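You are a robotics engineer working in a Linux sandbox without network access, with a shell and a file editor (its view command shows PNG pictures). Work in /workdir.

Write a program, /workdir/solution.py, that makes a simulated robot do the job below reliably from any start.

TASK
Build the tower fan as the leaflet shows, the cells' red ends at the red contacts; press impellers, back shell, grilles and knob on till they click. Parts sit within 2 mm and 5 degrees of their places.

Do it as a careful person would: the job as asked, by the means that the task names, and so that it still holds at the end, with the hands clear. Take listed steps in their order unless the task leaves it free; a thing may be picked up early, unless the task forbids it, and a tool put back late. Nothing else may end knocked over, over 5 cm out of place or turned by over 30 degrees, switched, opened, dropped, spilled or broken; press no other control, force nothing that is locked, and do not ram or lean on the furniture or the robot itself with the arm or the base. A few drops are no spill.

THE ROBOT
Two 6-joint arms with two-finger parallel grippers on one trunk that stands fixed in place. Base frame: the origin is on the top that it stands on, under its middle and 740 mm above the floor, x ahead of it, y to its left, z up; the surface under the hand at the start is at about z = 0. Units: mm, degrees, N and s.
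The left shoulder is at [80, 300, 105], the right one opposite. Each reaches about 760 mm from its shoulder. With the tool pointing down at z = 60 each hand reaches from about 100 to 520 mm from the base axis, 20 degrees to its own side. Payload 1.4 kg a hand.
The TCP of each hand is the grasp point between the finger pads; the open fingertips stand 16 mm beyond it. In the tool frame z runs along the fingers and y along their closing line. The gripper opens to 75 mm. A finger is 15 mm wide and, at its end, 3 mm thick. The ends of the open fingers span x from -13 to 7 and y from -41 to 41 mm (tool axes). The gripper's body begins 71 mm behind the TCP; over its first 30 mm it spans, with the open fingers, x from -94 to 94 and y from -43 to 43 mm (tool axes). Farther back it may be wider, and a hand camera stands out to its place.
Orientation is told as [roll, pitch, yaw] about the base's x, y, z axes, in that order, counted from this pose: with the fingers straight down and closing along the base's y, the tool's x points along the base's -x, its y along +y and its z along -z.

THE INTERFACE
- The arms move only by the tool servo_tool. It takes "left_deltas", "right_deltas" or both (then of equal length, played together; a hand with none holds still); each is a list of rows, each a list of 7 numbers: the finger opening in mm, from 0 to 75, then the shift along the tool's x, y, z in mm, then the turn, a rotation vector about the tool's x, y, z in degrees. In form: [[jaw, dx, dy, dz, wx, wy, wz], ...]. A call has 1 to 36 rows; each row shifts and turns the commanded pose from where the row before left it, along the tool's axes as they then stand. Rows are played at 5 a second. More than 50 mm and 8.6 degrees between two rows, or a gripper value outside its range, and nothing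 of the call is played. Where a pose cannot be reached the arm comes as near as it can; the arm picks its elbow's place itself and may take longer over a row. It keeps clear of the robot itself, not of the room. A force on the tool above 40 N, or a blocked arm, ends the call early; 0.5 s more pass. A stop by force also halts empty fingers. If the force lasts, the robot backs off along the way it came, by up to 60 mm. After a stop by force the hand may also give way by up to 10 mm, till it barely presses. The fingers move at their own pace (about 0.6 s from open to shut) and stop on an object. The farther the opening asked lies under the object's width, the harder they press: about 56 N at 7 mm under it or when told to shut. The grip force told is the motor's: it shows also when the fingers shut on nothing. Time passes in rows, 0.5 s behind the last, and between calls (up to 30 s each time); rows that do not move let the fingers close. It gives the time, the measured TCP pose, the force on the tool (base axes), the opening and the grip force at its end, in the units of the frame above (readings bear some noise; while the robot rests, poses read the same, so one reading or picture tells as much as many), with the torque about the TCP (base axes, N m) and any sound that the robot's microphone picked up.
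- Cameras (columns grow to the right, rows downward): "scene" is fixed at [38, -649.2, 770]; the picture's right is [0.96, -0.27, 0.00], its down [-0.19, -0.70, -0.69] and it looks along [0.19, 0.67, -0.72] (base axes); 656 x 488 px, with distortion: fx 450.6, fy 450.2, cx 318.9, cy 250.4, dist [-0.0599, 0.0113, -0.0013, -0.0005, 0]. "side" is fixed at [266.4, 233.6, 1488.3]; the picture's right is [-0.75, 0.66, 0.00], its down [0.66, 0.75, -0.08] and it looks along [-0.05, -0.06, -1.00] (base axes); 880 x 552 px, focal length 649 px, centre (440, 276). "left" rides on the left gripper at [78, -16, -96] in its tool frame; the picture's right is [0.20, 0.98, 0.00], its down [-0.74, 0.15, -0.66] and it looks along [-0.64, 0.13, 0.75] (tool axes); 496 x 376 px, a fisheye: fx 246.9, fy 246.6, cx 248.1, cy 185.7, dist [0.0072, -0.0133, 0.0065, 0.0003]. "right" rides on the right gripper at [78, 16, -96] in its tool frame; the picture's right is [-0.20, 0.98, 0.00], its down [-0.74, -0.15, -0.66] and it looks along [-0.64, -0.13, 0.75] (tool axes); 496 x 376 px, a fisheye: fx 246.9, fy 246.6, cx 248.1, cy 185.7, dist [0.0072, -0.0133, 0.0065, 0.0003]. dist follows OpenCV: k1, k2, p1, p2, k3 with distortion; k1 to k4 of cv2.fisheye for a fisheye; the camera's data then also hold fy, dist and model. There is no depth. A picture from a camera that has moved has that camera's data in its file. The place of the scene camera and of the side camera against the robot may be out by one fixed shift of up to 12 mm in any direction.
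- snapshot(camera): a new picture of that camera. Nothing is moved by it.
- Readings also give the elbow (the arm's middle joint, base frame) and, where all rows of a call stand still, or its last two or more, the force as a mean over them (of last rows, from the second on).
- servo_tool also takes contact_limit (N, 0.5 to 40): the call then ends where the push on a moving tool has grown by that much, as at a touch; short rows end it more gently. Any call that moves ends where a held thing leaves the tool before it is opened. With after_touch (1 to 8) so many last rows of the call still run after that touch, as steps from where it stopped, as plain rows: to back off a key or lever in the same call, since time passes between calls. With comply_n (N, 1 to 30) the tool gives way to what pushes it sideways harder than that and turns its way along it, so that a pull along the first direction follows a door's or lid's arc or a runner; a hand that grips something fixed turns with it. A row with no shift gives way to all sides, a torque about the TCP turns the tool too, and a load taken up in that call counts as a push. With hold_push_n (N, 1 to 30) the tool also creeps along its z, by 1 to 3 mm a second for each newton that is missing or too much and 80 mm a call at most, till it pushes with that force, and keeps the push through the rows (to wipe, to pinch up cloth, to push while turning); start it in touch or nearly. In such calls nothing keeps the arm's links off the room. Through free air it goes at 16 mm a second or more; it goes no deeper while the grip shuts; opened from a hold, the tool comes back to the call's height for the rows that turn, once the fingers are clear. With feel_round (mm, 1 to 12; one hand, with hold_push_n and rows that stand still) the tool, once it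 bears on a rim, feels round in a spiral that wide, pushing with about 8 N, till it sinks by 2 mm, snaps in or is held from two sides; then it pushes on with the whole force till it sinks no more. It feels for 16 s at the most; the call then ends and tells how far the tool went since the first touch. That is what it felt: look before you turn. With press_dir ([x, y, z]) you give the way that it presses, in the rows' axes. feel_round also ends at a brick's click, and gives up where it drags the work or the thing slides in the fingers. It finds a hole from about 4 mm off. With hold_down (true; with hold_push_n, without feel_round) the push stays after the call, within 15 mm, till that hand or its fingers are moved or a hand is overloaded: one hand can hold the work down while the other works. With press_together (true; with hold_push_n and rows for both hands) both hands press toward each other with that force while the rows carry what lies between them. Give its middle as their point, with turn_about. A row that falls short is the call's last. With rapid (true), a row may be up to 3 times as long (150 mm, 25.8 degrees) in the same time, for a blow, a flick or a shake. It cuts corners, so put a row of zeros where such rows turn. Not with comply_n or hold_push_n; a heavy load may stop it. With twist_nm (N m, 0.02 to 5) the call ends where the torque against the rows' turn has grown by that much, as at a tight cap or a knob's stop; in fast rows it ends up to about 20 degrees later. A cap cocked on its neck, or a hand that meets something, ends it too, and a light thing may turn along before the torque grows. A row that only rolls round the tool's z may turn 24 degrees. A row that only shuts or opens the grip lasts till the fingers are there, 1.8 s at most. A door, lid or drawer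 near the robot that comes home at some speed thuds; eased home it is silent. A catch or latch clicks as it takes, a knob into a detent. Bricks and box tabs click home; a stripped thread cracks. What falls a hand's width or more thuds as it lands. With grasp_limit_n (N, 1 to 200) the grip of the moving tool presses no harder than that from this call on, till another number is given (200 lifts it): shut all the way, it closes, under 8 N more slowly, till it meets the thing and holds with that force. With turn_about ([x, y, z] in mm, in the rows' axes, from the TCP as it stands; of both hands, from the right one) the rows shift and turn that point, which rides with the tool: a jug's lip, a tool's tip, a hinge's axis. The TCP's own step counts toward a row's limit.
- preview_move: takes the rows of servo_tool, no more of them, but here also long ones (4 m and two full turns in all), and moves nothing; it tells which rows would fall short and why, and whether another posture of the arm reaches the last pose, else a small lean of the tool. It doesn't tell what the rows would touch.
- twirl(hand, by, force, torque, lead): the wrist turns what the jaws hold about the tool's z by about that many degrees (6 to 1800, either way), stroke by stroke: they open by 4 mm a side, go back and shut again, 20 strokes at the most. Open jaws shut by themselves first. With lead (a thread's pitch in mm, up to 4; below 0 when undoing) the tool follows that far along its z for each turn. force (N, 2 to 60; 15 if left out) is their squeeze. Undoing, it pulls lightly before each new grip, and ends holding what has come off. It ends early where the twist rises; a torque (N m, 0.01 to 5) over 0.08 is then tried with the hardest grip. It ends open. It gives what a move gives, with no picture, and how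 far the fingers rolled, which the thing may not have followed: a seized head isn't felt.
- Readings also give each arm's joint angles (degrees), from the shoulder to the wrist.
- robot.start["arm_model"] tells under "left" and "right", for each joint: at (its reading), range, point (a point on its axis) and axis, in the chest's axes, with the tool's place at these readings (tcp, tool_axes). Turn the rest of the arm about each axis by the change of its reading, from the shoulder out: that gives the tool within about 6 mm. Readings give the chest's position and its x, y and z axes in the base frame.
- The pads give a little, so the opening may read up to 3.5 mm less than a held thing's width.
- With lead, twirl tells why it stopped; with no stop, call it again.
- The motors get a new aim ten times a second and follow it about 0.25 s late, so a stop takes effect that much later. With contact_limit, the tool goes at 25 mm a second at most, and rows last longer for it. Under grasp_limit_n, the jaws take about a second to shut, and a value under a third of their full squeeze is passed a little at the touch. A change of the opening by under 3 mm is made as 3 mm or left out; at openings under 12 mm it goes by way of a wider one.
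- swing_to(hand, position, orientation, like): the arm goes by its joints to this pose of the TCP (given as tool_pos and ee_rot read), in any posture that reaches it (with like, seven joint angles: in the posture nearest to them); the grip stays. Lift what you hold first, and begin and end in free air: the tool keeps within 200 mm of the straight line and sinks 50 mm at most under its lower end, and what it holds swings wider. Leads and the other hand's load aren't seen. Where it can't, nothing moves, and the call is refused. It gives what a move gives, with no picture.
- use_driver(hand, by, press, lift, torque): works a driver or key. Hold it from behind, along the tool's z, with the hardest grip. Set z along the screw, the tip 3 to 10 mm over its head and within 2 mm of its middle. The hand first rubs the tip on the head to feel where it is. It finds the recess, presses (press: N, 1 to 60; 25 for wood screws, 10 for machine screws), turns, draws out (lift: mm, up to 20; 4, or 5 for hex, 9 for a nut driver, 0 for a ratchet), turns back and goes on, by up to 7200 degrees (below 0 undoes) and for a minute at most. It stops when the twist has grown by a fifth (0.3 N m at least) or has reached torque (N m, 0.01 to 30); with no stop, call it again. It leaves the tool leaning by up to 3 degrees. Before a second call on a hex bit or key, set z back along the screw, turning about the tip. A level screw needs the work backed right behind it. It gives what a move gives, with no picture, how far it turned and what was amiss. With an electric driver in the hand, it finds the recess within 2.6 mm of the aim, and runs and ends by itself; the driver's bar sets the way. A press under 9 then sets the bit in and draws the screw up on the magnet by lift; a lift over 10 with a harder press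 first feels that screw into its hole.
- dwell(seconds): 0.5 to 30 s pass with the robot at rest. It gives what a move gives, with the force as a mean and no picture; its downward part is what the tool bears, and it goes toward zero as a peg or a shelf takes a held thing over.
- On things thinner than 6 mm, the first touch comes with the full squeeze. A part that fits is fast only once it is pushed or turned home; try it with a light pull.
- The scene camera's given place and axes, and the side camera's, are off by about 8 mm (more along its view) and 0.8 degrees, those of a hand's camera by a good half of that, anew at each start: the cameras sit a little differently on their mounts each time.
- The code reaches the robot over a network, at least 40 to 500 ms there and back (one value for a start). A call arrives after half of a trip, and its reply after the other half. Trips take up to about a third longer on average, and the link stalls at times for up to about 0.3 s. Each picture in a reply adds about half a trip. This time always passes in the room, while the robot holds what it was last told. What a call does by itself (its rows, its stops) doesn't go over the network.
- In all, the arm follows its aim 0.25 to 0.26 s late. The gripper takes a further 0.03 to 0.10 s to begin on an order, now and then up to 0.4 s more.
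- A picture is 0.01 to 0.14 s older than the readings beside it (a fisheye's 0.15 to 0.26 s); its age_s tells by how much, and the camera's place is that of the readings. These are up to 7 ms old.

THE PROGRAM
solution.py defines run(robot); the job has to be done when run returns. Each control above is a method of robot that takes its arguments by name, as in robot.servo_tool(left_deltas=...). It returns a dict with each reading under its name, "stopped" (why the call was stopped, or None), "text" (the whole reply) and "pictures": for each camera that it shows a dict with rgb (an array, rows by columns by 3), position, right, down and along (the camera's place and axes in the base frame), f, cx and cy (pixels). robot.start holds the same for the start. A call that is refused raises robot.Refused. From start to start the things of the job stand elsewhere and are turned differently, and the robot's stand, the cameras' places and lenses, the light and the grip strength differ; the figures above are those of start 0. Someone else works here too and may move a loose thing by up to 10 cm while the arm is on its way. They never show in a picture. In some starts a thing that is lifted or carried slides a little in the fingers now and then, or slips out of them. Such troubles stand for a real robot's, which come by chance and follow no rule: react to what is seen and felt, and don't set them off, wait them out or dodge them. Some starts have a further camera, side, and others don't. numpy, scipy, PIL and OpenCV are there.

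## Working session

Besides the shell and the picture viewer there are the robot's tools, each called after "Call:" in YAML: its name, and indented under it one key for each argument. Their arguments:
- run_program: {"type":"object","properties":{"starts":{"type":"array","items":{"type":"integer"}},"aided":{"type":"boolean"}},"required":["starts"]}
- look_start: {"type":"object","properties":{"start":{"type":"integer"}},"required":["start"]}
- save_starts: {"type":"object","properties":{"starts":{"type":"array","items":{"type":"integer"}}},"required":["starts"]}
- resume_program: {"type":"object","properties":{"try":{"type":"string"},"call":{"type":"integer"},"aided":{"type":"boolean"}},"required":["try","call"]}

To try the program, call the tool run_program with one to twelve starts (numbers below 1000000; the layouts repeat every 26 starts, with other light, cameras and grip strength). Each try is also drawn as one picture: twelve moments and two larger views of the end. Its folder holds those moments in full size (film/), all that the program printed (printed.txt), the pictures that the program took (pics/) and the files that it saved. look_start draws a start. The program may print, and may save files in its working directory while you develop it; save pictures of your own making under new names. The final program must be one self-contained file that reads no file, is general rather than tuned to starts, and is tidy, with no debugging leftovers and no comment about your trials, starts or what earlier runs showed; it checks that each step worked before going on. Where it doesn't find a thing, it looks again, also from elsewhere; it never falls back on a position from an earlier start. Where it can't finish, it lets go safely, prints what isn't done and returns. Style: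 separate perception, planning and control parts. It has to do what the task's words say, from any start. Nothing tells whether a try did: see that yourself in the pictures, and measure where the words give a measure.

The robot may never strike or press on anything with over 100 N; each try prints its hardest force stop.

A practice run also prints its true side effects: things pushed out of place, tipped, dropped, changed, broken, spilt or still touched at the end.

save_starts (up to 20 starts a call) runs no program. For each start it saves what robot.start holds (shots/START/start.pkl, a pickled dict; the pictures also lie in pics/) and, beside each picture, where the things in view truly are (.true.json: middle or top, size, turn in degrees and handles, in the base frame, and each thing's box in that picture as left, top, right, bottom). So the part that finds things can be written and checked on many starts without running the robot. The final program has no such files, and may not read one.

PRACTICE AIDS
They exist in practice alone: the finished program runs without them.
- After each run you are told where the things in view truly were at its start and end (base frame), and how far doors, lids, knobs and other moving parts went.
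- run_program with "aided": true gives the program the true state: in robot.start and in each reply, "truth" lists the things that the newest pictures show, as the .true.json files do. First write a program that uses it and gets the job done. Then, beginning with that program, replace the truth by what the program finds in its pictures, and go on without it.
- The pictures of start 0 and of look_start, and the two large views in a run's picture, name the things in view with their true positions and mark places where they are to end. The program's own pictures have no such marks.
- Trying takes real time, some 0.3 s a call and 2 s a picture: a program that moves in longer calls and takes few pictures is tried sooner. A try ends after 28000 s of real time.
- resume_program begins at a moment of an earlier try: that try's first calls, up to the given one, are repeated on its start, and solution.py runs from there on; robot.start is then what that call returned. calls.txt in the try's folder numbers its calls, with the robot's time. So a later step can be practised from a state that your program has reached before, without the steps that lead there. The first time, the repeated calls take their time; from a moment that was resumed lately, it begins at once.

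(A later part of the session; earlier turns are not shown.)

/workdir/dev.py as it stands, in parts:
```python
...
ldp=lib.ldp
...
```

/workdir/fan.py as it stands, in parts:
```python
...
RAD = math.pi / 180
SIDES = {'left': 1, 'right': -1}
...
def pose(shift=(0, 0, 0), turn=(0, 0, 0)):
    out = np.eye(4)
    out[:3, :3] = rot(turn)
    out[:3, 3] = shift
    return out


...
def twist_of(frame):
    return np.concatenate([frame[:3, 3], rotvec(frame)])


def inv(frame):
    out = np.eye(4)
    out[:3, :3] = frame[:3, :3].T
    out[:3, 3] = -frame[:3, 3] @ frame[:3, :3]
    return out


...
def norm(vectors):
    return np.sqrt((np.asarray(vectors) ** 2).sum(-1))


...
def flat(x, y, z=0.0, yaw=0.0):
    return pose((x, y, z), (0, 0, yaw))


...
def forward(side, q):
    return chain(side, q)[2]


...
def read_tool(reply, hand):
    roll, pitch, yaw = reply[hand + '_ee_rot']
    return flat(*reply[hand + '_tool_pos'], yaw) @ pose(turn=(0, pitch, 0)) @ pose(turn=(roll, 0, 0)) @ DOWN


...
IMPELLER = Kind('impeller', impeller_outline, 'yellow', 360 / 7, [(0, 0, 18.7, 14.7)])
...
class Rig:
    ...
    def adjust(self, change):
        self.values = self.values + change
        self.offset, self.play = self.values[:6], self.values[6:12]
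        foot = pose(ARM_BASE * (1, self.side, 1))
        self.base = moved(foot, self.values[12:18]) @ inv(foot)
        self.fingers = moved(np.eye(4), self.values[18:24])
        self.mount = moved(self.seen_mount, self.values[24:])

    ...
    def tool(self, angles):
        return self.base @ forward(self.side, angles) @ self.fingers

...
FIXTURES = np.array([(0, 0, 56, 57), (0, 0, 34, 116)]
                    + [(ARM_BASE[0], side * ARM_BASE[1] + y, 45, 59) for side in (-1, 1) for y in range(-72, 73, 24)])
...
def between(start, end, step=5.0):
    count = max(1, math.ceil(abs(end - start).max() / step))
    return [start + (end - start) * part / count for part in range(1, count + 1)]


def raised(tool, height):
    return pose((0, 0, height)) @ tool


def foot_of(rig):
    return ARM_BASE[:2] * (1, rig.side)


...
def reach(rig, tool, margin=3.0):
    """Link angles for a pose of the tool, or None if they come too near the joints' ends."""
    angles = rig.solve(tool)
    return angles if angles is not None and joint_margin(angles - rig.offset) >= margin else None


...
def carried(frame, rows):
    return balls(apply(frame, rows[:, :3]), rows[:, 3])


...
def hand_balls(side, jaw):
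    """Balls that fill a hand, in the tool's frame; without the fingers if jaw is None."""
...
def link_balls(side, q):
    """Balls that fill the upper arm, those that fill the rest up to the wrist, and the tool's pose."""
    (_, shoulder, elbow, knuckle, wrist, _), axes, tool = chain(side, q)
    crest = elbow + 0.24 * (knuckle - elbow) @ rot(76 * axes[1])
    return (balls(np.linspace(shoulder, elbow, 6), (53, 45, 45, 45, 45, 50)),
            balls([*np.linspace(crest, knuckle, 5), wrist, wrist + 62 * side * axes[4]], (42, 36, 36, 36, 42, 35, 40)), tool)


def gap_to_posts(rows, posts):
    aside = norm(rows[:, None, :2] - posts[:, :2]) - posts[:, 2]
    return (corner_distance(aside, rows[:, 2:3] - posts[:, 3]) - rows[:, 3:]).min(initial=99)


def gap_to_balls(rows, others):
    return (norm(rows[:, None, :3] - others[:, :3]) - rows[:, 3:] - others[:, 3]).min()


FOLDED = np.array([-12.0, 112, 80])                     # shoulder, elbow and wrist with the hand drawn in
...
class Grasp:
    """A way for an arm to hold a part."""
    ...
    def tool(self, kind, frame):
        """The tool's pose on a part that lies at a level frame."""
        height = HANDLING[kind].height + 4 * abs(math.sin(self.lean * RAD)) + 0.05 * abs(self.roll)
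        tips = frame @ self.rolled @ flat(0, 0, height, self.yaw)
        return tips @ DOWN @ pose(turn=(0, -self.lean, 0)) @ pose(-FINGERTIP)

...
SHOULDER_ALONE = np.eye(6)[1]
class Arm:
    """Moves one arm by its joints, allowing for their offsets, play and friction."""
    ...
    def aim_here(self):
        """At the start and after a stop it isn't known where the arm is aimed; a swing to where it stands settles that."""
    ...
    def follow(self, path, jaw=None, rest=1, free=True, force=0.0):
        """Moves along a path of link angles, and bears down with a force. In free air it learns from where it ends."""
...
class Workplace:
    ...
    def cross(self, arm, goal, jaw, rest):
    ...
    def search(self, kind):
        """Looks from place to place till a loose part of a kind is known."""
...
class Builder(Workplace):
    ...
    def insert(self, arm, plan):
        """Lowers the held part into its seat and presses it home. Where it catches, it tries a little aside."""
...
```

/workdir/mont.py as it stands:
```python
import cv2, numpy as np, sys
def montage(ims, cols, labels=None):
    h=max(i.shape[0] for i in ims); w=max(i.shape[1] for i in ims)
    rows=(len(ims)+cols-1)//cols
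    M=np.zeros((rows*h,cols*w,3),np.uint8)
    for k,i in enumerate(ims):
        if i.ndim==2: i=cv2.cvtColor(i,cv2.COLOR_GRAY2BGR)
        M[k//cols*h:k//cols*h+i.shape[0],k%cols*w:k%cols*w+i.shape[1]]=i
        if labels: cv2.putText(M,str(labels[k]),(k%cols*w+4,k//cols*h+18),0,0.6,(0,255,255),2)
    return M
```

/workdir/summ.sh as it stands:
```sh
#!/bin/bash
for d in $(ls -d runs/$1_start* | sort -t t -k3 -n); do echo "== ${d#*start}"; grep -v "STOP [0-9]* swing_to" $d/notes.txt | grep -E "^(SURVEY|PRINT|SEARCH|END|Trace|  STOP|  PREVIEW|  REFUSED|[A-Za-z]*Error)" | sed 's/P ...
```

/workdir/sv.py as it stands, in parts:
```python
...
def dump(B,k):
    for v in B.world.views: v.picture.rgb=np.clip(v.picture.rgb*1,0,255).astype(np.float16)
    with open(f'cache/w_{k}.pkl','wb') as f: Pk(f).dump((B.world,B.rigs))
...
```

```bash
cd /workdir && grep -A40 "^BOARD" runs/023_start42/notes.txt | cut -c1-130 | head -42; grep -E "^[A-Z]+.* (L|R) \[|PRINT" runs/023_start33/notes.txt | awk '{print $1,$2,$(NF-2),$NF}' | tr '\n' ';'
```

```text
BOARD L [64.0 127.9 0.0] -> seat [-131.5 0.0] yaw 180 180 lean 0 roll 0 ease 13 ck 508 t 812
  seen [63.0 126.7 0.0] truth [0.2 0.2 26.0] z[0.0, 51.0] tilt 0 yaw 43.0
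  seen [63.1 126.8 -0.3] truth [0.1 0.2 26.0] z[0.0, 51.0] tilt 0 yaw 43.0
PRINT Trying again: the left hand does not get down to its place.
BOARD L [63.1 126.8 0.0] -> seat [-131.5 0.0] yaw 180 0 lean 16 roll 0 ease 4 ck 539 t 861
  seen [63.1 126.8 -0.2] truth [0.1 0.2 26.0] z[0.0, 51.0] tilt 0 yaw 43.0
  seen [64.2 127.6 -0.4] truth [-1.3 0.4 26.0] z[0.0, 51.0] tilt 0 yaw 43.0
PRINT Trying again: the left hand does not get down to its place.
BOARD L [64.2 127.6 0.0] -> table [180.0 464.0] yaw 270 90 lean 8 roll 0 ease 13 ck 569 t 898
  seen [63.6 126.9 -0.3] truth [-0.4 0.4 26.0] z[0.0, 51.0] tilt 0 yaw 43.0
  seen [63.2 127.7 -0.3] truth [-0.6 -0.4 26.0] z[0.0, 51.0] tilt 0 yaw 43.0
PRINT Trying again: the left hand does not get down to its place.
BOARD R [63.2 127.7 0.0] -> table [228.0 -16.0] yaw 90 270 lean 16 roll 0 ease 8 ck 599 t 941
  seen [63.6 128.4 0.3] truth [-1.4 -0.6 26.0] z[0.0, 51.0] tilt 0 yaw 43.0
  seen [64.0 127.5 -0.3] truth [-1.1 0.4 26.0] z[0.0, 51.0] tilt 0 yaw 43.0
  lower 2 [-0.2 0.7 1.2] [-0.4 0.5 2.4]
   load 614 w 12.90 0.99 0.86 [0.4 -0.4 -0.0 0.2 0.2 -0.1]
   load 617 w 12.90 0.96 0.85 [0.4 -0.3 -0.4 0.3 0.1 0.3]
  sink 6 h -0.91 7.23 [0.0 1.3 -0.9 0.1 0.1 -0.0] [-0.1 1.8 11.9]
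BOARD L [228.6 -14.9 0.0] -> seat [-131.5 0.0] yaw 0 180 lean 0 roll 0 ease 19 ck 630 t 994
  seen [228.8 -14.7 0.1] truth [0.3 -0.2 26.0] z[0.0, 51.0] tilt 0 yaw -30.0
  seen [227.8 -14.3 0.1] truth [1.4 -0.0 26.0] z[0.0, 51.0] tilt 0 yaw -30.0
PRINT Trying again: the left hand does not get down to its place.
BOARD L [227.8 -14.3 0.0] -> seat [-131.5 0.0] yaw 0 0 lean 16 roll 0 ease 9 ck 662 t 1039
  seen [228.6 -15.2 0.1] truth [0.3 0.4 26.0] z[0.0, 51.0] tilt 0 yaw -30.0
  seen [228.9 -14.5 -0.2] truth [0.4 -0.4 26.0] z[0.0, 51.0] tilt 0 yaw -30.0
PRINT Trying again: the left hand does not get down to its place.
BOARD L [228.9 -14.5 0.0] -> table [244.0 432.0] yaw 270 90 lean 0 roll 0 ease 14 ck 692 t 1076
  seen [228.0 -15.6 0.3] truth [0.5 1.0 26.0] z[0.0, 51.0] tilt 0 yaw -30.0
  seen [226.7 -15.3 0.2] truth [1.8 1.4 26.0] z[0.0, 51.0] tilt 0 yaw -30.0
PRINT Trying again: the left hand does not get down to its place.
BOARD R [226.7 -15.3 0.0] -> table [212.0 -32.0] yaw 0 0 lean 0 roll 0 ease 14 ck 722 t 1118
  seen [228.7 -13.9 0.1] truth [0.8 -0.8 26.0] z[0.0, 51.0] tilt 0 yaw -30.0
  seen [227.9 -15.1 0.2] truth [0.9 0.7 26.0] z[0.0, 51.0] tilt 0 yaw -30.0
  lower 2 [0.3 -0.2 1.0] [0.1 -1.6 1.9]
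   load 738 w 12.90 0.98 0.91 [0.4 -0.5 1.1 -0.0 -0.1 -0.3]
   load 741 w 12.90 0.98 0.91 [0.4 -0.5 0.9 -0.1 -0.3 -0.3]
  sink 5 h -0.58 7.76 [0.8 -0.3 -0.6 0.0 -0.0 -0.1] [1.4 1.9 12.1]
BOARD L [212.9 -31.9 0.0] -> seat [-131.5 0.0] yaw 0 180 lean 0 roll 0 ease 19 ck 753 t 1170
  seen [212.1 -31.7 0.1] truth [-0.2 -0.2 26.0] z[0.0, 51.0] tilt 0 yaw 30.0
  seen [212.1 -31.8 0.3] truth [-0.2 -0.2 26.0] z[0.0, 51.0] tilt 0 yaw 30.0
PRINT Trying again: the left hand does not get down to its place.
MOTOR R 68 186;MOTOR L 105 240;MOTOR R 134 297;MOTOR L 168 347;MOTOR R 197 400;IMPELLER R 236 458;IMPELLER R 280 525;IMPELLER L 314 571;IMPELLER R 347 630;DUCT R 383 688;DUCT R 422 743;DUCT R 456 797;CELL L 508 874;CELL L 562 951;PRINT Trying to place.;CELL L 591 999;CELL R 619 1052;PRINT Trying where was.;CELL L 628 1075;BOARD R 695 1182;BACK SHELL 895 1490;GRILLE R 976 1605;GRILLE R 1009 1655;GRILLE R 1046 1710;GRILLE R 1075 1759;KNOB R 1117 1814;
```

```bash
cd /workdir && export OMP_NUM_THREADS=1 && cat low.py | head -20; cat > t1.py <<'E'
from dev import *
def rows(k,run,a,b):
    D=ldp(f'runs/{run}_start{k}/log.pkl')
    for c in D['calls']:
        if a<=c['n']<=b and 'tool' in c: print(c['n'],c['tag'],c['rows'],c['tool'][:3,3].round(1),'F',c['reply'][c['h']+'_ft_force'],'aim-q',(c['aim']-c['q']).round(2),'w',c['reply'][c['h']+'_grip_width'],c['bias'].round(1)[:4])
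rows(42,'023',636,658)
E
python3 t1.py
```

```text
from dev import *
run,k,a,b=sys.argv[1],sys.argv[2],int(sys.argv[3]),int(sys.argv[4])
D=ldp(f'runs/{run}_start{k}/log.pkl')
for c in D['calls']:
    if a<=c['n']<=b and 'aim' in c and (len(sys.argv)<6 or c['tag'] in sys.argv[5].split(',')):
        print(c['n'],c['tag'][:6],c['rows'],'q',c['q'].round(1),'a-q',(c['aim']-c['q']).round(1),'p',c['tool'][:3,3].round(1),'F',c['reply'][c['h']+'_ft_force'])
637 take 4 [231.4 -18.8  55.6] F [0.3, -1.4, 2.8] aim-q [ 0.28  1.57  3.71 -2.55 -0.94  0.01] w 32.3 [ 0.4 -0.1  0.6 -0.6]
640 lower 8 [232.6 -19.3  35. ] F [0.8, -1.0, 2.3] aim-q [ 1.1   1.61  3.81 -2.43  0.22 -0.05] w 32.3 [ 0.4 -0.1  0.6 -0.6]
641 lower 3 [228.3 -15.8  39.8] F [1.5, -1.4, -2.2] aim-q [ 1.13 -0.93  2.49 -1.15 -0.86 -0.48] w 32.3 [ 0.4 -0.1  0.6 -0.6]
643 lower 6 [230.4 -17.2  32.6] F [1.7, 0.0, 2.7] aim-q [ 1.19  1.7   3.84 -2.53  0.46  0.74] w 32.3 [ 0.4 -0.1  0.6 -0.6]
644 lower 3 [231.2 -18.3  42.2] F [-2.9, 6.9, -0.8] aim-q [ 1.    1.33  2.43 -1.66 -0.69  0.  ] w 32.3 [ 0.4 -0.1  0.6 -0.6]
646 lower 6 [228.1 -18.5  36.6] F [3.0, -3.2, 1.2] aim-q [ 1.02 -0.74  4.46 -3.04 -0.95  0.77] w 32.3 [ 0.4 -0.1  0.6 -0.6]
647 lower 3 [229.2 -16.5  40.7] F [-4.2, 5.9, -1.7] aim-q [ 0.65  1.63  2.19 -1.39  0.13 -0.1 ] w 32.3 [ 0.4 -0.1  0.6 -0.6]
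649 lower 6 [227.3 -17.2  32.6] F [1.4, 0.0, 2.4] aim-q [ 0.96  1.52  4.1  -2.83 -1.05 -0.05] w 32.3 [ 0.4 -0.   0.6 -0.6]
650 lower 2 [230.7 -18.9  41.9] F [-3.5, 6.2, -1.0] aim-q [ 0.62  1.39  2.41 -1.58  0.13 -0.45] w 32.3 [ 0.4 -0.   0.6 -0.6]
652 lower 6 [227.2 -17.6  33.1] F [4.9, -6.3, 1.4] aim-q [ 0.5  -0.79  3.76 -2.39 -1.03  0.65] w 32.3 [ 0.4 -0.   0.6 -0.6]
653 lower 2 [230.7 -19.5  42.1] F [-5.3, 6.9, -1.5] aim-q [ 0.47  1.6   2.15 -1.23  0.35 -0.48] w 32.3 [ 0.4 -0.   0.6 -0.6]
655 lower 7 [228.5 -16.4  32. ] F [2.6, -3.2, 1.3] aim-q [ 1.03  0.09  4.09 -2.78 -0.36  0.68] w 32.3 [ 0.4  0.   0.6 -0.6]
656 lower 2 [230.5 -19.4  42.3] F [-3.5, 5.2, -2.0] aim-q [ 0.65  1.55  2.35 -1.49 -0.46 -0.4 ] w 32.3 [ 0.4  0.   0.6 -0.6]
658 lower 7 [228.6 -17.   31.7] F [3.0, -2.0, 1.0] aim-q [ 1.    0.15  4.09 -2.6  -0.43  0.66] w 32.3 [ 0.4  0.   0.6 -0.6]
```

```bash
cd /workdir && export OMP_NUM_THREADS=1 && cat > t1.py <<'E'
from dev import *
D=ldp(f'runs/023_start42/log.pkl')
for c in D['calls']:
    if 470<=c['n']<=524 and 'tool' in c: print(c['n'],c['h'][0],c['tag'],c['rows'],c['tool'][:3,3].round(1),'aim',c['aim'].round(0),'aim-q',(c['aim']-c['q']).round(1),[k[:60] for k in c['reply'] if not k.startswith(('left_','right_','chest')) and k not in('t','stopped')])
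E
python3 t1.py | tail -32
```

```text
480 l trim 4 [167.4 285.   58.2] aim [-13. -39. 145.  72.  94.  82.] aim-q [-1.3 -0.8 -0.  -0.7  0.4 -1.2] ["left joints allow a turn about the tool's z of"]
481 l trim 4 [167.6 284.3  59.1] aim [-13. -39. 145.  74.  93.  81.] aim-q [-1.3 -0.3 -0.   0.7 -0.9 -2.1] ["left joints allow a turn about the tool's z of"]
482 l trim 4 [166.3 284.7  58.7] aim [-13. -39. 145.  73.  94.  80.] aim-q [-1.1 -0.6 -0.  -0.2 -0.  -1.7] ["left joints allow a turn about the tool's z of"]
483 l trim 4 [166.7 284.5  59.1] aim [-13. -39. 145.  73.  93.  82.] aim-q [-1.  -0.3 -0.   0.  -0.9 -0.5] ["left joints allow a turn about the tool's z of"]
485 l trim 4 [169.7 284.3  59.1] aim [-12. -40. 145.  72.  93.  80.] aim-q [-0.2 -0.6  0.  -0.2 -0.5 -1.8] ["left joints allow a turn about the tool's z of"]
486 l trim 4 [168.  284.3  59.3] aim [-12. -40. 145.  74.  94.  80.] aim-q [-0.3 -0.4  0.1  0.9  0.9 -1.6] ["left joints allow a turn about the tool's z of"]
487 l trim 4 [167.8 284.   59. ] aim [-12. -40. 145.  74.  94.  82.] aim-q [-0.7 -0.5  0.1  0.9  0.7 -1.1] ["left joints allow a turn about the tool's z of"]
488 l trim 4 [167.5 283.9  59. ] aim [-12. -40. 145.  73.  95.  80.] aim-q [-1.1 -0.4  0.1 -0.1  0.7 -2.2] ["left joints allow a turn about the tool's z of"]
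489 l trim 4 [167.1 283.7  58.8] aim [-12. -40. 145.  73.  95.  81.] aim-q [-0.9 -0.6  0.1 -0.   0.8 -1.9] ["left joints allow a turn about the tool's z of"]
490 l trim 4 [167.6 284.7  58.7] aim [-12. -40. 145.  73.  95.  82.] aim-q [-1.1 -0.5  0.1 -0.   0.7 -1. ] ["left joints allow a turn about the tool's z of"]
491 l trim 4 [167.  283.5  58.8] aim [-12. -40. 145.  73.  93.  80.] aim-q [-0.8 -0.5  0.   0.  -0.5 -1.8] ["left joints allow a turn about the tool's z of"]
492 l trim 4 [167.3 284.1  59. ] aim [-12. -40. 145.  73.  95.  82.] aim-q [-0.7 -0.4  0.   0.   1.  -0.4] ["left joints allow a turn about the tool's z of"]
494 l sink 3 [164.4 282.6  52.3] aim [-11. -35. 145.  73.  94.  82.] aim-q [-0.6 -0.2  0.2 -0.1  0.1 -1. ] ["left joints allow a turn about the tool's z of"]
495 l sink 3 [166.9 283.1  48.3] aim [-14. -37. 148.  70.  92.  79.] aim-q [-1.2 -0.9  1.  -0.3 -0.7 -1.8] ["left joints allow a turn about the tool's z of"]
496 l sink 3 [166.7 283.   45.6] aim [-14. -35. 149.  69.  93.  79.] aim-q [-1.  -0.1  1.4 -0.7  0.2 -1.6] ["left joints allow a turn about the tool's z of"]
497 l sink 3 [166.7 282.7  45.1] aim [-14. -37. 149.  69.  92.  79.] aim-q [-1.2 -1.   1.8 -1.3  0.1 -1.6] ["left joints allow a turn about the tool's z of"]
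498 l sink 3 [166.6 282.7  45. ] aim [-14. -36. 150.  68.  93.  79.] aim-q [-1.2 -0.3  2.3 -1.6  0.6 -1.6] ["left joints allow a turn about the tool's z of"]
499 l sink 3 [166.4 282.6  44.7] aim [-14. -36. 150.  68.  94.  79.] aim-q [-1.2 -0.1  2.6 -1.9  1.2 -1.6] ["left joints allow a turn about the tool's z of"]
500 l press 3 [166.  282.2  44.3] aim [-12. -35. 149.  69.  94.  81.] aim-q [-0.6 -0.   1.3 -0.9  1.  -0.6] ["left joints allow a turn about the tool's z of"]
501 l press_home 1 [167.  281.6  45.6] aim [-12. -36. 148.  70.  93.  81.] aim-q [-1.1 -0.   0.3 -0.3 -0.5 -1.2] ["left joints allow a turn about the tool's z of"]
503 l let_go 1 [168.5 281.6  48.3] aim [-11. -36. 147.  70.  93.  82.] aim-q [-0.2 -0.4  0.7 -0.3  0.  -0.4] ["left joints allow a turn about the tool's z of"]
504 l let_go 1 [168.6 278.7  49. ] aim [-11. -36. 147.  70.  93.  82.] aim-q [-0.8 -0.4  0.7 -0.5  0.7 -1.1] ["left joints allow a turn about the tool's z of"]
506 l let_go 6 [171.9 276.1  96.7] aim [-10. -37. 137.  81.  93.  83.] aim-q [-0.4 -0.3  0.4  0.   0.9 -0.9] ["left joints allow a turn about the tool's z of"]
508 l advance 1 [173.3 274.4  99.3] aim [ -9. -37. 136.  81.  92.  84.] aim-q [-0.1 -0.4  0.5 -0.2  0.6 -0.3] ["left joints allow a turn about the tool's z of"]
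511 l take 16 [ 73.4 124.4  87.6] aim [ 96. -16. 129.  68.  92. -40.] aim-q [ 1.7 -0.4  2.7 -1.7 -0.8  0.1] ["left joints allow a turn about the tool's z of"]
514 l take 5 [ 71.6 122.5  52.1] aim [ 96. -12. 135.  59.  91. -38.] aim-q [ 1.7  1.1  2.7 -1.9 -1.8  1.5] ["left joints allow a turn about the tool's z of"]
517 l lower 8 [ 71.5 123.6  30.7] aim [ 96. -10. 139.  54.  91. -38.] aim-q [ 1.8  1.5  2.3 -1.9 -1.9  1.5] ["left joints allow a turn about the tool's z of"]
518 l lower 3 [ 71.5 123.7  38.3] aim [ 96. -11. 135.  58.  91. -38.] aim-q [ 1.8  0.6  0.6 -0.5 -1.9  1.4] ["left joints allow a turn about the tool's z of"]
520 l lower 6 [ 68.4 125.2  27.7] aim [ 97. -10. 140.  53.  91. -37.] aim-q [ 1.7  1.5  2.3 -2.  -2.   1.3] ["left joints allow a turn about the tool's z of"]
521 l lower 3 [ 67.3 124.3  38.9] aim [ 96. -11. 135.  58.  91. -38.] aim-q [ 1.2  0.6  0.7 -0.9 -1.7  0.1] ["left joints allow a turn about the tool's z of"]
523 l lower 6 [ 67.8 124.6  28.8] aim [ 97. -10. 140.  53.  90. -37.] aim-q [ 1.9  1.3  2.8 -2.2 -1.9  1.6] ["left joints allow a turn about the tool's z of"]
524 l lower 3 [ 67.9 123.5  38.6] aim [ 96. -11. 135.  57.  90. -38.] aim-q [ 1.3  0.6  0.8 -0.7 -1.8  0.3] ["left joints allow a turn about the tool's z of"]
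```

```bash
cd /workdir && export OMP_NUM_THREADS=1 && cat > t1.py <<'E'
from dev import *
for k in (26,27,33,35,39,40,42,45,47,48,50,51):
    D=ldp(f'runs/023_start{k}/log.pkl'); E=[]
    for c in D['calls']:
        if 'tool' in c and c['tag'] in('take','insert','put_down','look_further','settle','') and c['rows']>3:
            fr=np.array([0.36,0.78,0.93,0.74,0.7,0.6])+SHOULDER_ALONE*.82*max(-.3,math.sin(c['q'][1]*RAD))
            e=abs(c['aim']-c['q']-np.array([0,-.1,-.12,-.05,0,0]))-fr; E.append((e.max(),e.argmax(),c['n'],c['h'][0]))
    e=np.array([x[0] for x in E]); print(k,len(e),np.percentile(e,[50,90,97]).round(2),[(x[2],x[3],int(x[1]),round(float(x[0]),1)) for x in E if x[0]>.9][:7])
E
python3 t1.py; grep -A150 "^BOARD" runs/023_start33/notes.txt | grep -vE "asm|load" | cut -c1-110 | head -44
```

```text
26 124 [0.26 0.79 1.11] [(61, 'l', 2, 0.9), (376, 'r', 2, 1.1), (532, 'r', 5, 0.9), (534, 'l', 2, 1.6), (542, 'r', 5, 1.1), (583, 'r', 5, 1.0), (590, 'r', 5, 1.3)]
27 121 [0.34 0.73 1.  ] [(75, 'l', 2, 1.6), (214, 'l', 2, 0.9), (217, 'l', 3, 1.0), (430, 'l', 3, 1.0), (799, 'r', 2, 1.0), (812, 'r', 2, 1.1), (857, 'r', 0, 1.0)]
33 154 [0.37 1.03 1.63] [(61, 'r', 5, 1.3), (63, 'l', 2, 1.6), (172, 'l', 2, 1.1), (292, 'r', 2, 0.9), (334, 'l', 2, 0.9), (351, 'r', 2, 1.4), (435, 'r', 2, 0.9)]
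35 148 [0.35 0.89 1.28] [(146, 'l', 1, 1.0), (148, 'l', 1, 0.9), (176, 'l', 2, 1.7), (186, 'l', 2, 1.4), (210, 'l', 1, 0.9), (304, 'l', 2, 1.8), (371, 'r', 2, 1.5)]
39 124 [0.3  0.56 0.64] []
40 119 [0.3  0.67 0.81] [(17, 'r', 2, 1.2), (605, 'r', 2, 1.0)]
42 119 [0.36 2.23 3.26] [(511, 'l', 2, 1.9), (514, 'l', 2, 1.9), (541, 'l', 2, 2.3), (544, 'l', 2, 1.9), (571, 'l', 2, 2.2), (574, 'l', 2, 2.0), (634, 'l', 2, 1.4)]
45 119 [0.33 0.71 1.1 ] [(302, 'r', 2, 1.2), (443, 'l', 2, 1.0), (535, 'r', 2, 1.9), (631, 'r', 2, 1.4), (641, 'r', 2, 1.5)]
47 69 [0.36 0.72 1.82] [(44, 'r', 2, 1.8), (300, 'l', 3, 1.1), (317, 'l', 3, 2.1), (324, 'l', 2, 1.7), (331, 'l', 1, 1.8), (337, 'l', 3, 2.3)]
48 143 [0.28 0.7  1.2 ] [(44, 'r', 3, 2.0), (47, 'r', 3, 1.6), (61, 'l', 2, 1.3), (158, 'l', 2, 2.8), (174, 'l', 2, 1.5), (937, 'r', 5, 0.9)]
50 133 [0.43 1.06 1.67] [(111, 'l', 2, 1.0), (188, 'l', 2, 1.1), (257, 'l', 2, 1.1), (294, 'l', 2, 1.5), (323, 'l', 5, 1.1), (527, 'l', 5, 1.1), (570, 'l', 2, 1.1)]
51 121 [0.25 0.57 0.86] [(293, 'r', 2, 1.1), (538, 'l', 2, 1.3), (623, 'l', 2, 1.1)]
BOARD R [439.1 -510.2 0.0] -> seat [-131.5 0.0] yaw 0 180 lean 8 roll 0 ease 18 ck 695 t 1182
  seen [442.0 -513.2 0.4] truth [-3.3 2.9 26.0] z[0.0, 51.0] tilt 0 yaw -5.0
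  seen [440.5 -511.1 0.5] truth [-1.6 1.0 26.0] z[0.0, 51.0] tilt 0 yaw -5.0
  lower 2 [-0.1 0.5 -0.7] [8.0 -4.2 1.0]
  settle 0 [-0.9 0.1 1.3 0.0 0.3 -0.1]
   trim 7 [-0.2 -0.8 0.1] [0.0 -0.1 0.1]
   trim 8 [0.9 -0.2 -0.1] [-0.2 0.2 -0.0]
   trim 8 [-0.1 4.5 -0.1] [0.1 0.3 -0.2]
   trim 10 [-0.1 -4.2 0.1] [1.3 1.2 0.2]
  sink 4 h 5.92 9.40 [-1.4 0.9 5.9 -0.3 1.7 -0.4] [-3.7 -4.3 9.4]
   trim 5 [0.6 0.2 -0.2] [-0.3 0.1 -0.2]
   trim 5 [0.8 0.2 -0.2] [-0.2 -0.1 -0.2]
   trim 10 [-0.6 0.9 -0.1] [1.1 0.8 -0.1]
   trim 3 [0.5 -0.3 -0.2] [-0.3 -0.1 -0.2]
  sink 4 h 6.27 11.94 [0.6 -1.0 6.3 -0.1 0.5 0.4] [-4.3 -4.2 8.2]
   trim 7 [0.9 -1.1 -0.1] [-0.1 -0.1 -0.1]
  sink 4 h 6.59 11.60 [-0.0 0.1 6.6 0.4 1.0 -0.2] [-4.4 -3.7 9.0]
   trim 10 [-1.4 2.7 -0.1] [0.2 0.7 -0.2]
   trim 1 [0.5 -0.1 -0.2] [0.2 0.1 -0.2]
   trim 8 [-0.7 1.6 -0.2] [0.3 0.2 -0.1]
   trim 10 [0.6 -1.7 0.2] [0.1 0.4 0.2]
  sink 4 h 5.82 11.82 [-0.4 -0.5 5.8 1.0 1.7 -0.5] [-4.0 -4.3 9.0]
   trim 10 [1.1 3.8 -0.1] [-1.4 -1.9 -0.1]
   trim 10 [1.5 -4.0 -0.6] [-0.2 -0.4 0.2]
   trim 7 [1.6 0.5 0.5] [-0.1 0.1 -0.0]
   trim 6 [-0.5 2.1 -0.0] [-0.3 0.1 -0.1]
  sink 2 h 0.00 11.91 [-0.1 0.3 0.0 -0.0 0.4 0.1] [4.0 4.3 1.5]
   press 5 dz 0.20 [-0.6 -0.1 7.0]
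  DONE 0.85 1.00 [0.6 0.3 0.6 -0.0 0.6 0.9] [0.4 -0.6 26.0] z[22.0, 73.0] tilt 0 yaw 91.0
BACK SHELL R [418.2 -211.1 0.0] -> seat [0.0 0.0] yaw 180 180 lean 0 roll 0 ease 18 ck 895 t 1490
  seen [418.7 -210.4 0.5] truth [0.9 -2.1 21.0] z[0.0, 43.0] tilt 0 yaw -70.0
  seen [418.5 -210.9 0.1] truth [0.5 -1.8 21.0] z[0.0, 43.0] tilt 0 yaw -70.0
  lower 2 [0.5 -1.3 -0.1] [0.2 0.1 1.8]
  settle 2 [-0.2 1.8 2.0 -0.2 0.2 -0.3]
   trim 10 [0.1 1.5 0.1] [-0.3 0.3 0.7]
   trim 6 [0.0 0.2 0.6] [0.4 0.2 0.2]
   trim 7 [1.4 -0.8 -0.9] [-0.0 -0.1 -0.1]
   trim 1 [0.5 -0.6 -0.0] [0.2 -0.1 -0.0]
  sink 1 h 10.57 18.47 [0.4 0.3 10.6 1.5 -0.2 -0.1] [-0.3 0.5 1.7]
   trim 1 [1.4 0.8 -0.4] [-0.0 -0.2 -0.2]
  sink 4 h 6.24 10.22 [-1.3 1.0 6.2 0.9 -0.4 0.1] [-2.6 -3.4 10.3]
   trim 4 [2.4 3.1 -0.2] [-0.3 0.1 0.2]
  sink 4 h 1.47 10.29 [-0.4 -0.0 1.5 0.2 0.3 -0.1] [0.7 -0.6 13.0]
   press 14 dz -0.26 [1.9 -0.3 16.9]
```

```bash
cd /workdir && export OMP_NUM_THREADS=1 && python3 low.py 023 33 698 765 | grep -v "trim" | cut -c1-170; python3 low.py 023 33 733 744 trim | cut -c1-170
```

```text
699 take 15 q [-26.2  46.2  50.6  82.6  86.9 -24.7] a-q [-0.1  1.6 -1.7  0.6 -0.7 -0.7] p [ 433.9 -507.1   79.4] F [-4.3, 2.3, 0.0]
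702 take 4 q [-26.7  47.2  57.   75.   87.6 -24.1] a-q [-0.5  1.1  0.5 -0.5  0.4  0.6] p [ 438.1 -512.6   43.5] F [0.6, 0.5, 2.8]
705 lower 6 q [-26.7  46.3  63.3  69.2  87.  -24.1] a-q [-0.2 -1.2 -0.4  0.3 -0.8 -0.1] p [ 436.9 -510.3   22.7] F [8.0, -4.2, 1.0]
706 grips 1 q [-26.7  46.3  63.4  69.   87.1 -24.1] a-q [-0.2 -0.2 -0.6  0.4 -0.1 -0.1] p [ 436.9 -510.5   22. ] F [4.4, -1.2, 0.5]
707 grips 1 q [-26.6  46.4  63.3  69.1  87.1 -24.1] a-q [-0.2 -0.2 -0.5  0.3 -0.1 -0.1] p [ 436.9 -510.6   22. ] F [3.2, -3.1, 0.5]
709 take 5 q [-26.6  45.7  59.6  73.5  87.2 -24.1] a-q [-0.2 -1.2 -2.7  1.9 -0.1 -0.1] p [ 436.1 -510.1   43.5] F [-0.4, 0.8, -3.8]
712 insert 19 q [ 46.9  18.8  94.8  67.1  84.2 -45.9] a-q [-0.4  0.7  0.2 -0.3 -0.8 -0.9] p [279.  -62.3  70.2] F [0.0, 2.1, 1.7]
715 insert 4 q [ 46.8  18.7  97.6  63.5  84.8 -45.4] a-q [-0.8 -1.5  0.5 -0.3  0.5  0.4] p [280.5 -62.2  58.7] F [3.2, 4.3, 1.0]
716 hover 2 q [ 46.8  18.7  99.1  61.8  84.6 -45.5] a-q [-0.8 -0.2 -0.1  0.3 -1.  -1. ] p [280.  -62.6  52.3] F [0.6, 3.2, 2.1]
754 sink 3 q [ 47.   19.5  98.8  62.7  85.3 -45.4] a-q [-0.2  1.  -0.3  0.1 -0.1 -0.1] p [279.2 -65.1  49.3] F [-3.6, -3.4, 3.1]
755 sink 3 q [ 46.9  19.6  98.7  62.8  85.3 -45.4] a-q [-0.2  1.5 -0.4  0.2 -0.  -0.1] p [279.2 -65.   49.2] F [-4.5, -5.2, 4.5]
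756 sink 3 q [ 46.9  19.6  98.7  62.8  85.4 -45.4] a-q [-0.3  2.1 -0.1 -0.1 -0.1 -0.2] p [279.3 -65.1  49.2] F [-3.2, -3.4, 5.8]
757 sink 3 q [ 47.   19.9  98.4  63.1  85.4 -45.4] a-q [-0.3  2.5  0.6 -0.9 -0.  -0.2] p [279.5 -64.9  49.2] F [-3.7, -4.3, 9.4]
758 insert 3 q [ 46.4  18.6  97.8  63.7  84.1 -46.1] a-q [-0.7 -1.1 -1.5  1.3 -1.1 -1.1] p [280.2 -63.2  58.4] F [-1.2, 0.3, -3.4]
759 hover 2 q [ 46.3  18.5  98.9  62.3  83.9 -46.3] a-q [-0.6 -1.4  0.3 -0.4 -0.9 -0.9] p [279.9 -63.4  54. ] F [3.7, 5.2, 0.5]
733 trim 4 q [ 46.9  18.7  99.   62.   85.1 -45.4] a-q [-0.4 -0.2 -0.4  0.3 -1.3 -0.1] p [280.8 -63.5  52.6] F [-1.9, -1.6, -1.8]
735 trim 4 q [ 46.9  18.7  99.   60.9  84.3 -45.4] a-q [-0.2 -0.2 -0.5  0.1 -1.  -0.1] p [282.3 -58.7  52.5] F [-2.0, -1.8, 0.0]
736 trim 4 q [ 47.1  18.7  99.   61.2  84.4 -45.4] a-q [-0.4 -0.2 -0.5  1.1 -1.2 -0.1] p [281.4 -59.2  52.3] F [-1.6, -1.4, -1.3]
737 trim 4 q [ 47.   18.7  99.   61.1  84.6 -45.4] a-q [-0.4 -0.2 -0.5  1.2 -1.3 -0.1] p [282.  -59.3  52.5] F [-1.6, -3.2, -0.8]
738 trim 4 q [ 47.   18.7  99.   60.8  84.2 -45.5] a-q [-0.3 -0.2 -0.5  1.6 -1.  -0. ] p [282.3 -58.4  52.3] F [-0.6, -0.3, -0.2]
739 trim 4 q [ 46.9  18.8  99.   61.   84.  -45.5] a-q [-0.2 -0.2 -0.5  1.5 -0.9 -0.1] p [281.6 -58.2  52.1] F [-0.4, -0.2, -1.0]
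740 trim 4 q [ 47.   18.7  99.   61.2  84.  -45.5] a-q [-0.3 -0.2 -0.5  1.4 -0.  -0.2] p [280.7 -59.1  52.2] F [-0.7, -1.1, -0.6]
741 trim 4 q [ 47.   18.7  99.   61.1  84.  -45.5] a-q [-0.3 -0.2 -0.5  1.5 -0.  -0.1] p [280.8 -58.8  52.2] F [-0.3, 0.0, -0.4]
742 trim 4 q [ 47.   18.7  99.   61.4  84.3 -45.5] a-q [-0.3 -0.2 -0.5  1.2  0.6 -0.1] p [280.6 -59.7  52.5] F [-1.0, -0.9, 0.0]
744 trim 4 q [ 47.   18.7  99.   61.7  85.4 -45.5] a-q [-0.3 -0.2 -0.5  1.3  0.5 -0.2] p [281.8 -62.6  52.8] F [-1.2, -1.7, -0.1]
```

```bash
cd /workdir && export OMP_NUM_THREADS=1 && cat > t1.py <<'E'
from dev import *
for k,h in ((33,'right'),(35,'left'),(26,'left'),(50,'left'),(42,'left'),(45,'right')):
    D=ldp(f'runs/023_start{k}/log.pkl'); C=[c for c in D['calls'] if c.get('h')==h and 'bias' in c]
    print(k,h,*[f"{c['n']}:{c['bias'][:4].round(1)}" for c in C[len(C)//8::len(C)//6]])
    for i,c in enumerate(D['calls']):
        if c['name']=='swing_to' and i>0:
            a,b=D['calls'][i-1]['reply'],c['reply']; print('     swing',c['n'],[np.subtract(b[x+'_tool_pos'],a[x+'_tool_pos']).round(1) for x in SIDES])
E
python3 t1.py
```

```text
33 right 232:[-0.1 -0.  -0.2  0. ] 433:[-0.2 -0.2 -0.2  0. ] 755:[-0.2 -0.2 -0.5  0.3] 860:[-0.2 -0.2 -0.5  0.3] 986:[-0.3 -0.1 -0.6  0.5] 1144:[-0.4  0.2 -0.6  0.6]
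     swing 2 [array([0., 0., 0.]), array([0., 0., 0.])]
35 left 133:[ 0.  -0.2 -0.1  0. ] 314:[ 0.  -0.4 -0.1  0. ] 574:[-0.1 -0.4 -0.3  0.3] 690:[-0.3 -0.5 -0.3  0.3] 797:[-0.2 -0.4 -0.2 -0. ] 979:[-0.1 -0.3 -0.1  0. ]
     swing 2 [array([0., 0., 0.]), array([0., 0., 0.])]
     swing 731 [array([0.2, 0.2, 0. ]), array([0., 0., 0.])]
26 left 92:[-0.1 -0.  -0.3 -0. ] 165:[-0.1 -0.1 -0.3 -0. ] 235:[-0.1 -0.  -0.3 -0. ] 298:[-0.1 -0.1 -0.2  0. ] 434:[-0.  -0.1 -0.2 -0. ] 534:[-0.1 -0.1 -0.3 -0. ]
     swing 2 [array([0., 0., 0.]), array([0., 0., 0.])]
     swing 410 [array([ 0.1,  0.2, -0.1]), array([0., 0., 0.])]
50 left 119:[-0.  -0.2 -0.4  0.2] 218:[ 0.1  0.1 -0.6  0.3] 317:[ 0.   0.2 -0.6  0.4] 568:[ 0.3  0.2 -0.6  0.4] 657:[ 0.3  0.3 -0.6  0.5] 821:[ 0.4  0.6 -0.6  0.5]
     swing 2 [array([0., 0., 0.]), array([0., 0., 0.])]
42 left 139:[ 0.  -0.2 -0.1  0. ] 260:[ 0.  -0.3  0.  -0.1] 430:[ 0.1 -0.4  0.1 -0. ] 544:[ 0.2 -0.3  0.6 -0.6] 694:[ 0.4  0.2  0.6 -0.6] 845:[ 0.4  0.1  0.6 -0.6]
     swing 2 [array([0., 0., 0.]), array([0., 0., 0.])]
45 right 347:[-0.1 -0.  -0.3  0.1] 525:[-0.2  0.  -0.4  0.1] 586:[-0.3  0.3 -0.6  0.1] 656:[-0.2  0.2 -0.5 -0. ] 724:[-0.2  0.  -0.4 -0.1] 810:[-0.3 -0.1 -0.2 -0. ]
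     swing 2 [array([0., 0., 0.]), array([0., 0., 0.])]
```

```bash
cd /workdir
cat > solution.py <<'E'
import sys
sys.path.insert(0,"/workdir")
from dev import *
import re
def run(robot):
    arms=[Arm(robot,h) for h in SIDES]; R=[]
    for a in arms: a.aim_here()
    arms[1].follow(between(arms[1].angles,np.array([-40,*FOLDED,90,0.]),5),75,2)
    a=arms[0]; rig=a.rig
    a.follow(between(a.angles,np.array([-43,0,110,70,90,0.]),5),53,2)
    for off in ([-0.68,0.76,0.11,1.18,-2.32,-2.35],[0.5,0.7,0,-3,2,2],[0,0.7,0.5,3.5,2,0]):
        rig.values[:6]=off; rig.adjust(0); fr=flat(131.2,373.9); away=(fr[:2,3]-foot_of(rig)); away/=norm(away)
        for sh in (0,7):
            for yaw in list(range(300,360,15))+list(range(0,121,15)):
                for lean in (-32,-24,-16,-8,0):
                    T=Grasp(rig,yaw,lean,0).tool(IMPELLER,fr@flat(*away*sh)); P=[reach(rig,raised(T,h),1) for h in (55,38,20,10,0)]
                    if any(p is None for p in P): continue
                    out_=reach(rig,pose((*away*70,0))@raised(T,70),1)
                    if out_ is None: continue
                    path=between(a.angles,out_,25)+P; Q=[p-rig.offset for p in path]
                    tools=[a.aim]+[forward(1,q) for q in Q]
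                    rows=[[53]+twist_of(inv(b)@t).round(5).tolist() for b,t in itertools.pairwise(tools)]
                    try: r=robot.preview_move(left_deltas=rows)
                    except robot.Refused as e: continue
                    R.append(dict(off=off,sh=sh,yaw=yaw,lean=lean,Q=Q,text=r['text']))
    pickle.dump(R,open('probe2.pkl','wb'))
E
```

```text
(no output)
```

Call:
run_program:
  starts: [47]
  aided: true

```text
start 47: the program ran to its end; ended at 120 s after 375 calls; force stops 0; side effects: none; picture: runs/024_start47/film.png
truly, at the start (base frame, mm): tower fan motor middle [372.0, 568.0, 20.0], turned -83.0 degrees; air duct middle [141.0, 136.0, 13.0], turned 160.0 degrees; tower fan motor middle [146.0, 245.0, 20.0], turned -104.0 degrees; air duct middle [264.0, -102.0, 13.0], turned 119.0 degrees; tower fan motor middle [305.0, 677.0, 20.0], turned 53.0 degrees; air duct middle [319.0, -224.0, 13.0], turned 45.0 degrees; red-tipped cell middle [308.0, 498.0, 9.0], turned -144.0 degrees; red-tipped cell middle [495.0, 507.0, 9.0], turned 164.0 degrees; control board middle [178.0, -58.0, 26.0], turned -93.0 degrees; impeller middle [294.0, 424.0, 7.0], turned 81.0 degrees; impeller middle [136.0, 372.0, 7.0], turned -46.0 degrees; impeller middle [48.0, 555.0, 7.0], turned -123.0 degrees; tower fan back shell middle [378.0, 201.0, 21.0], turned -89.0 degrees; speed knob middle [478.0, 202.0, 8.0], turned 178.0 degrees; inlet grille middle [372.0, -5.0, 6.0], turned -85.0 degrees; inlet grille middle [508.0, -153.0, 6.0], turned 11.0 degrees
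truly, at the end (base frame, mm): tower fan motor middle [372.0, 568.0, 20.0], turned -83.0 degrees; air duct middle [141.0, 136.0, 13.0], turned 160.0 degrees; tower fan motor middle [146.0, 245.0, 20.0], turned -104.0 degrees; air duct middle [264.0, -102.0, 13.0], turned 119.0 degrees; tower fan motor middle [305.0, 677.0, 20.0], turned 53.0 degrees; air duct middle [319.0, -224.0, 13.0], turned 45.0 degrees; red-tipped cell middle [308.0, 498.0, 9.0], turned -144.0 degrees; red-tipped cell middle [495.0, 507.0, 9.0], turned 164.0 degrees; control board middle [178.0, -58.0, 26.0], turned -93.0 degrees; impeller middle [294.0, 424.0, 7.0], turned 81.0 degrees; impeller middle [136.0, 372.0, 7.0], turned -46.0 degrees; impeller middle [48.0, 555.0, 7.0], turned -123.0 degrees; tower fan back shell middle [378.0, 201.0, 21.0], turned -89.0 degrees; speed knob middle [478.0, 202.0, 8.0], turned 178.0 degrees; inlet grille middle [372.0, -5.0, 6.0], turned -85.0 degrees; inlet grille middle [508.0, -153.0, 6.0], turned 11.0 degrees
```

```bash
cd /workdir && export OMP_NUM_THREADS=1 && cat > t1.py <<'E'
from dev import *
import re
R=ldp(glob.glob('runs/024_start47/probe2.pkl')[0])
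for off,G in itertools.groupby(R,key=lambda r:tuple(r['off'])):
    G=list(G); print(off)
    for yaw in list(range(300,360,15))+list(range(0,121,15)):
        row=[]
        for sh in (0,7):
            for lean in (-32,-24,-16,-8,0):
                r=[g for g in G if (g['sh'],g['yaw'],g['lean'])==(sh,yaw,lean)]
                if not r: row.append('   .     '); continue
                r=r[0]; n=len(r['Q']); m=re.search(r'fall short: row ([\d, ]+)',r['text']); bad=[int(x) for x in m.group(1).replace(',',' ').split()] if m else []
                *links,tool=link_balls(1,r['Q'][-1]); rows=carried(tool,hand_balls(1,53))
                row.append(''.join('x' if i in bad else '-' for i in range(n-4,n+1))+'%3d '%min(gap_to_balls(rows,links[0]),gap_to_posts(rows,FIXTURES)))
            row.append('|')
        print('%4d'%yaw,*row)
E
python3 t1.py
```

```text
(-0.68, 0.76, 0.11, 1.18, -2.32, -2.35)
 300 xxxxx  0  xxxxx -3  xxxxx -3  xxxxx -3  xxxxx -7  | xxxxx  4  xxxxx  2  -xxxx  2  -xxxx -1  -xxxx -3  |
 315 -xxxx  4  -xxxx  0  -xxxx -3  -xxxx -4  -xxxx -4  | -----  9  -----  5  --xxx  2  --xxx  0  -xxxx  0  |
 330 -----  4  -----  8  -xxxx  1  -xxxx -3  xxxxx -6  | -----  9  ----- 13  -----  7  --xxx  2  -xxxx  0  |
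 345 ----x -2  ---xx -1  -----  0  -----  2  -xxxx -2  | -----  3  -----  4  -----  5  -----  5  --xxx  3  |
   0 ----x -6  --xxx-10  --xxx-11  -xxxx-16  -xxxx-15  | -----  0  ---xx -5  --xxx -7  --xxx-12  --xxx-13  |
  15 ----- -7  --xxx-15  -xxxx-21  xxxxx-31  xxxxx-37  | ----- -1  ---xx-10  -xxxx-15  xxxxx-28  xxxxx-35  |
  30 ----- -4  --xxx-15  xxxxx-23  xxxxx-39  xxxxx-53  |    .      ---xx -9  -xxxx-18  xxxxx-36  xxxxx-52  |
  45    .      ---xx -8  -xxxx-17  xxxxx-34  xxxxx-47  |    .      ----- -3  --xxx-13  -xxxx-30  xxxxx-45  |
  60    .      -----  0  ----- -7  --xxx-19  -xxxx-27  |    .      -----  6  ----- -2  ---xx-15  --xxx-25  |
  75 -xxxx -4  -xxxx -3  -xxxx -3  -xxxx -4  -xxxx -5  | -----  1  -----  2  -----  2  ----- -2  ---xx -4  |
  90 -xxxx -6  -xxxx -6  -xxxx -6  -xxxx -6  -xxxx -6  | -----  0  ----- -3  ---xx -4  ---xx -4  --xxx -5  |
 105 xxxxx -9  xxxxx -8  xxxxx -7  xxxxx -6  -xxxx -6  | -xxxx -8  --xxx -6  --xxx -5  --xxx -4  --xxx -5  |
 120 xxxxx-15  xxxxx-16  -xxxx-14  -xxxx-12  xxxxx-10  | -xxxx -8  -xxxx -9  -xxxx-11  -xxxx -9  -xxxx -4  |
(0.5, 0.7, 0, -3, 2, 2)
 300 xxxxx-13  xxxxx-13  xxxxx-13  xxxxx-14  xxxxx-19  | xxxxx -9  xxxxx -9  xxxxx -9  xxxxx -9  xxxxx-14  |
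 315 xxxxx-10  xxxxx-13  xxxxx-15  xxxxx-14  xxxxx-13  | xxxxx -4  xxxxx -8  xxxxx -9  xxxxx -9  xxxxx -8  |
 330 -xxxx -5  xxxxx -7  xxxxx-13  xxxxx-17  xxxxx-18  | -----  0  -xxxx -1  -xxxx -7  xxxxx-11  xxxxx-13  |
 345 -----  0  -----  0  xxxxx -3  xxxxx-11  xxxxx-16  | -----  5  -----  6  -----  1  xxxxx -5  xxxxx-10  |
   0    .      --xxx-10  --xxx-11  -xxxx -8  xxxxx -9  |    .      ----x -5  --xxx -6  --xxx -6  -xxxx -8  |
  15    .      --xxx-18  -xxxx-25  xxxxx-26  xxxxx-27  |    .      ---xx-13  --xxx-20  -xxxx-22  xxxxx-28  |
  30    .      -xxxx-21  xxxxx-32  xxxxx-39  xxxxx-40  |    .      ---xx-15  -xxxx-27  xxxxx-34  xxxxx-42  |
  45    .      -xxxx-16  xxxxx-28  xxxxx-36  xxxxx-39  |    .      ----x-11  -xxxx-23  xxxxx-31  xxxxx-41  |
  60    .      -xxxx -7  -xxxx-15  -xxxx-20  -xxxx-25  |    .      ----- -2  -xxxx-11  -xxxx-16  -xxxx-25  |
  75    .      -xxxx -6  -xxxx -8  -xxxx-10  -xxxx-11  |    .      --xxx -1  -xxxx -3  -xxxx -5  -xxxx -7  |
  90    .      -xxxx -7  -xxxx -8  -xxxx -7  xxxxx-10  |    .      --xxx -3  --xxx -4  -xxxx -4  -xxxx -4  |
 105 -xxxx -8  -xxxx-10  xxxxx-10  xxxxx-11  xxxxx-14  | --xxx -2  --xxx -4  -xxxx -7  -xxxx -6  xxxxx -9  |
 120 -xxxx-19  -xxxx-16  xxxxx-17  xxxxx-19  xxxxx-20  | -xxxx-15  --xxx-14  -xxxx-11  xxxxx-12  xxxxx-14  |
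(0, 0.7, 0.5, 3.5, 2, 0)
 300 xxxxx  3  xxxxx  0  xxxxx  0  -xxxx  2  -xxxx  0  | xxxxx  8  -xxxx  6  -xxxx  6  -xxxx  8  -xxxx  6  |
 315 ----- 11  -xxxx  6  -xxxx  2  -xxxx  0  -xxxx  1  | ----- 16  ----- 11  -----  8  -----  6  -----  7  |
 330 -----  8  ----- 10  -----  9  -xxxx  4  -xxxx  1  | ----- 14  ----- 15  ----- 15  ----- 10  -----  6  |
 345 -----  2  ----x  1  -----  0  -----  0  -----  5  | -----  8  -----  7  -----  4  -----  5  -----  8  |
   0 ----- -1  --xxx -4  --xxx-12  -xxxx-17  -xxxx-16  | -----  4  ----x  1  --xxx -7  --xxx-13  ---xx-13  |
  15 ----- -2  --xxx -9  -xxxx-21  xxxxx-32  xxxxx-38  | -----  3  ----x -3  --xxx-15  -xxxx-28  xxxxx-36  |
  30 -----  0  --xxx -8  -xxxx-22  xxxxx-40  xxxxx-56  | -----  5  ----x -3  -xxxx-17  xxxxx-35  xxxxx-52  |
  45 -----  5  ----x -3  --xxx-17  xxxxx-33  xxxxx-48  | ----- 11  -----  1  --xxx-11  -xxxx-29  xxxxx-45  |
  60 ----- 13  -----  5  ----- -6  ---xx-18  --xxx-26  | ----- 18  ----- 10  -----  0  ----x-14  --xxx-23  |
  75 ----- 10  ----- 11  -----  7  -----  0  ----- -4  | ----- 17  ----- 18  ----- 12  -----  3  ----- -1  |
  90 -----  4  -----  1  -----  0  ----x -2  ----x -3  | ----- 11  -----  8  -----  5  -----  3  -----  2  |
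 105 --xxx -5  ---xx -6  ---xx -5  ---xx -4  ----x  0  | -----  1  -----  0  -----  0  -----  1  -----  4  |
 120 -xxxx-12  --xxx -9  --xxx -6  --xxx -7  -xxxx -5  | ---xx -6  ---xx -3  ----x  0  -----  0  ----- -1  |
```

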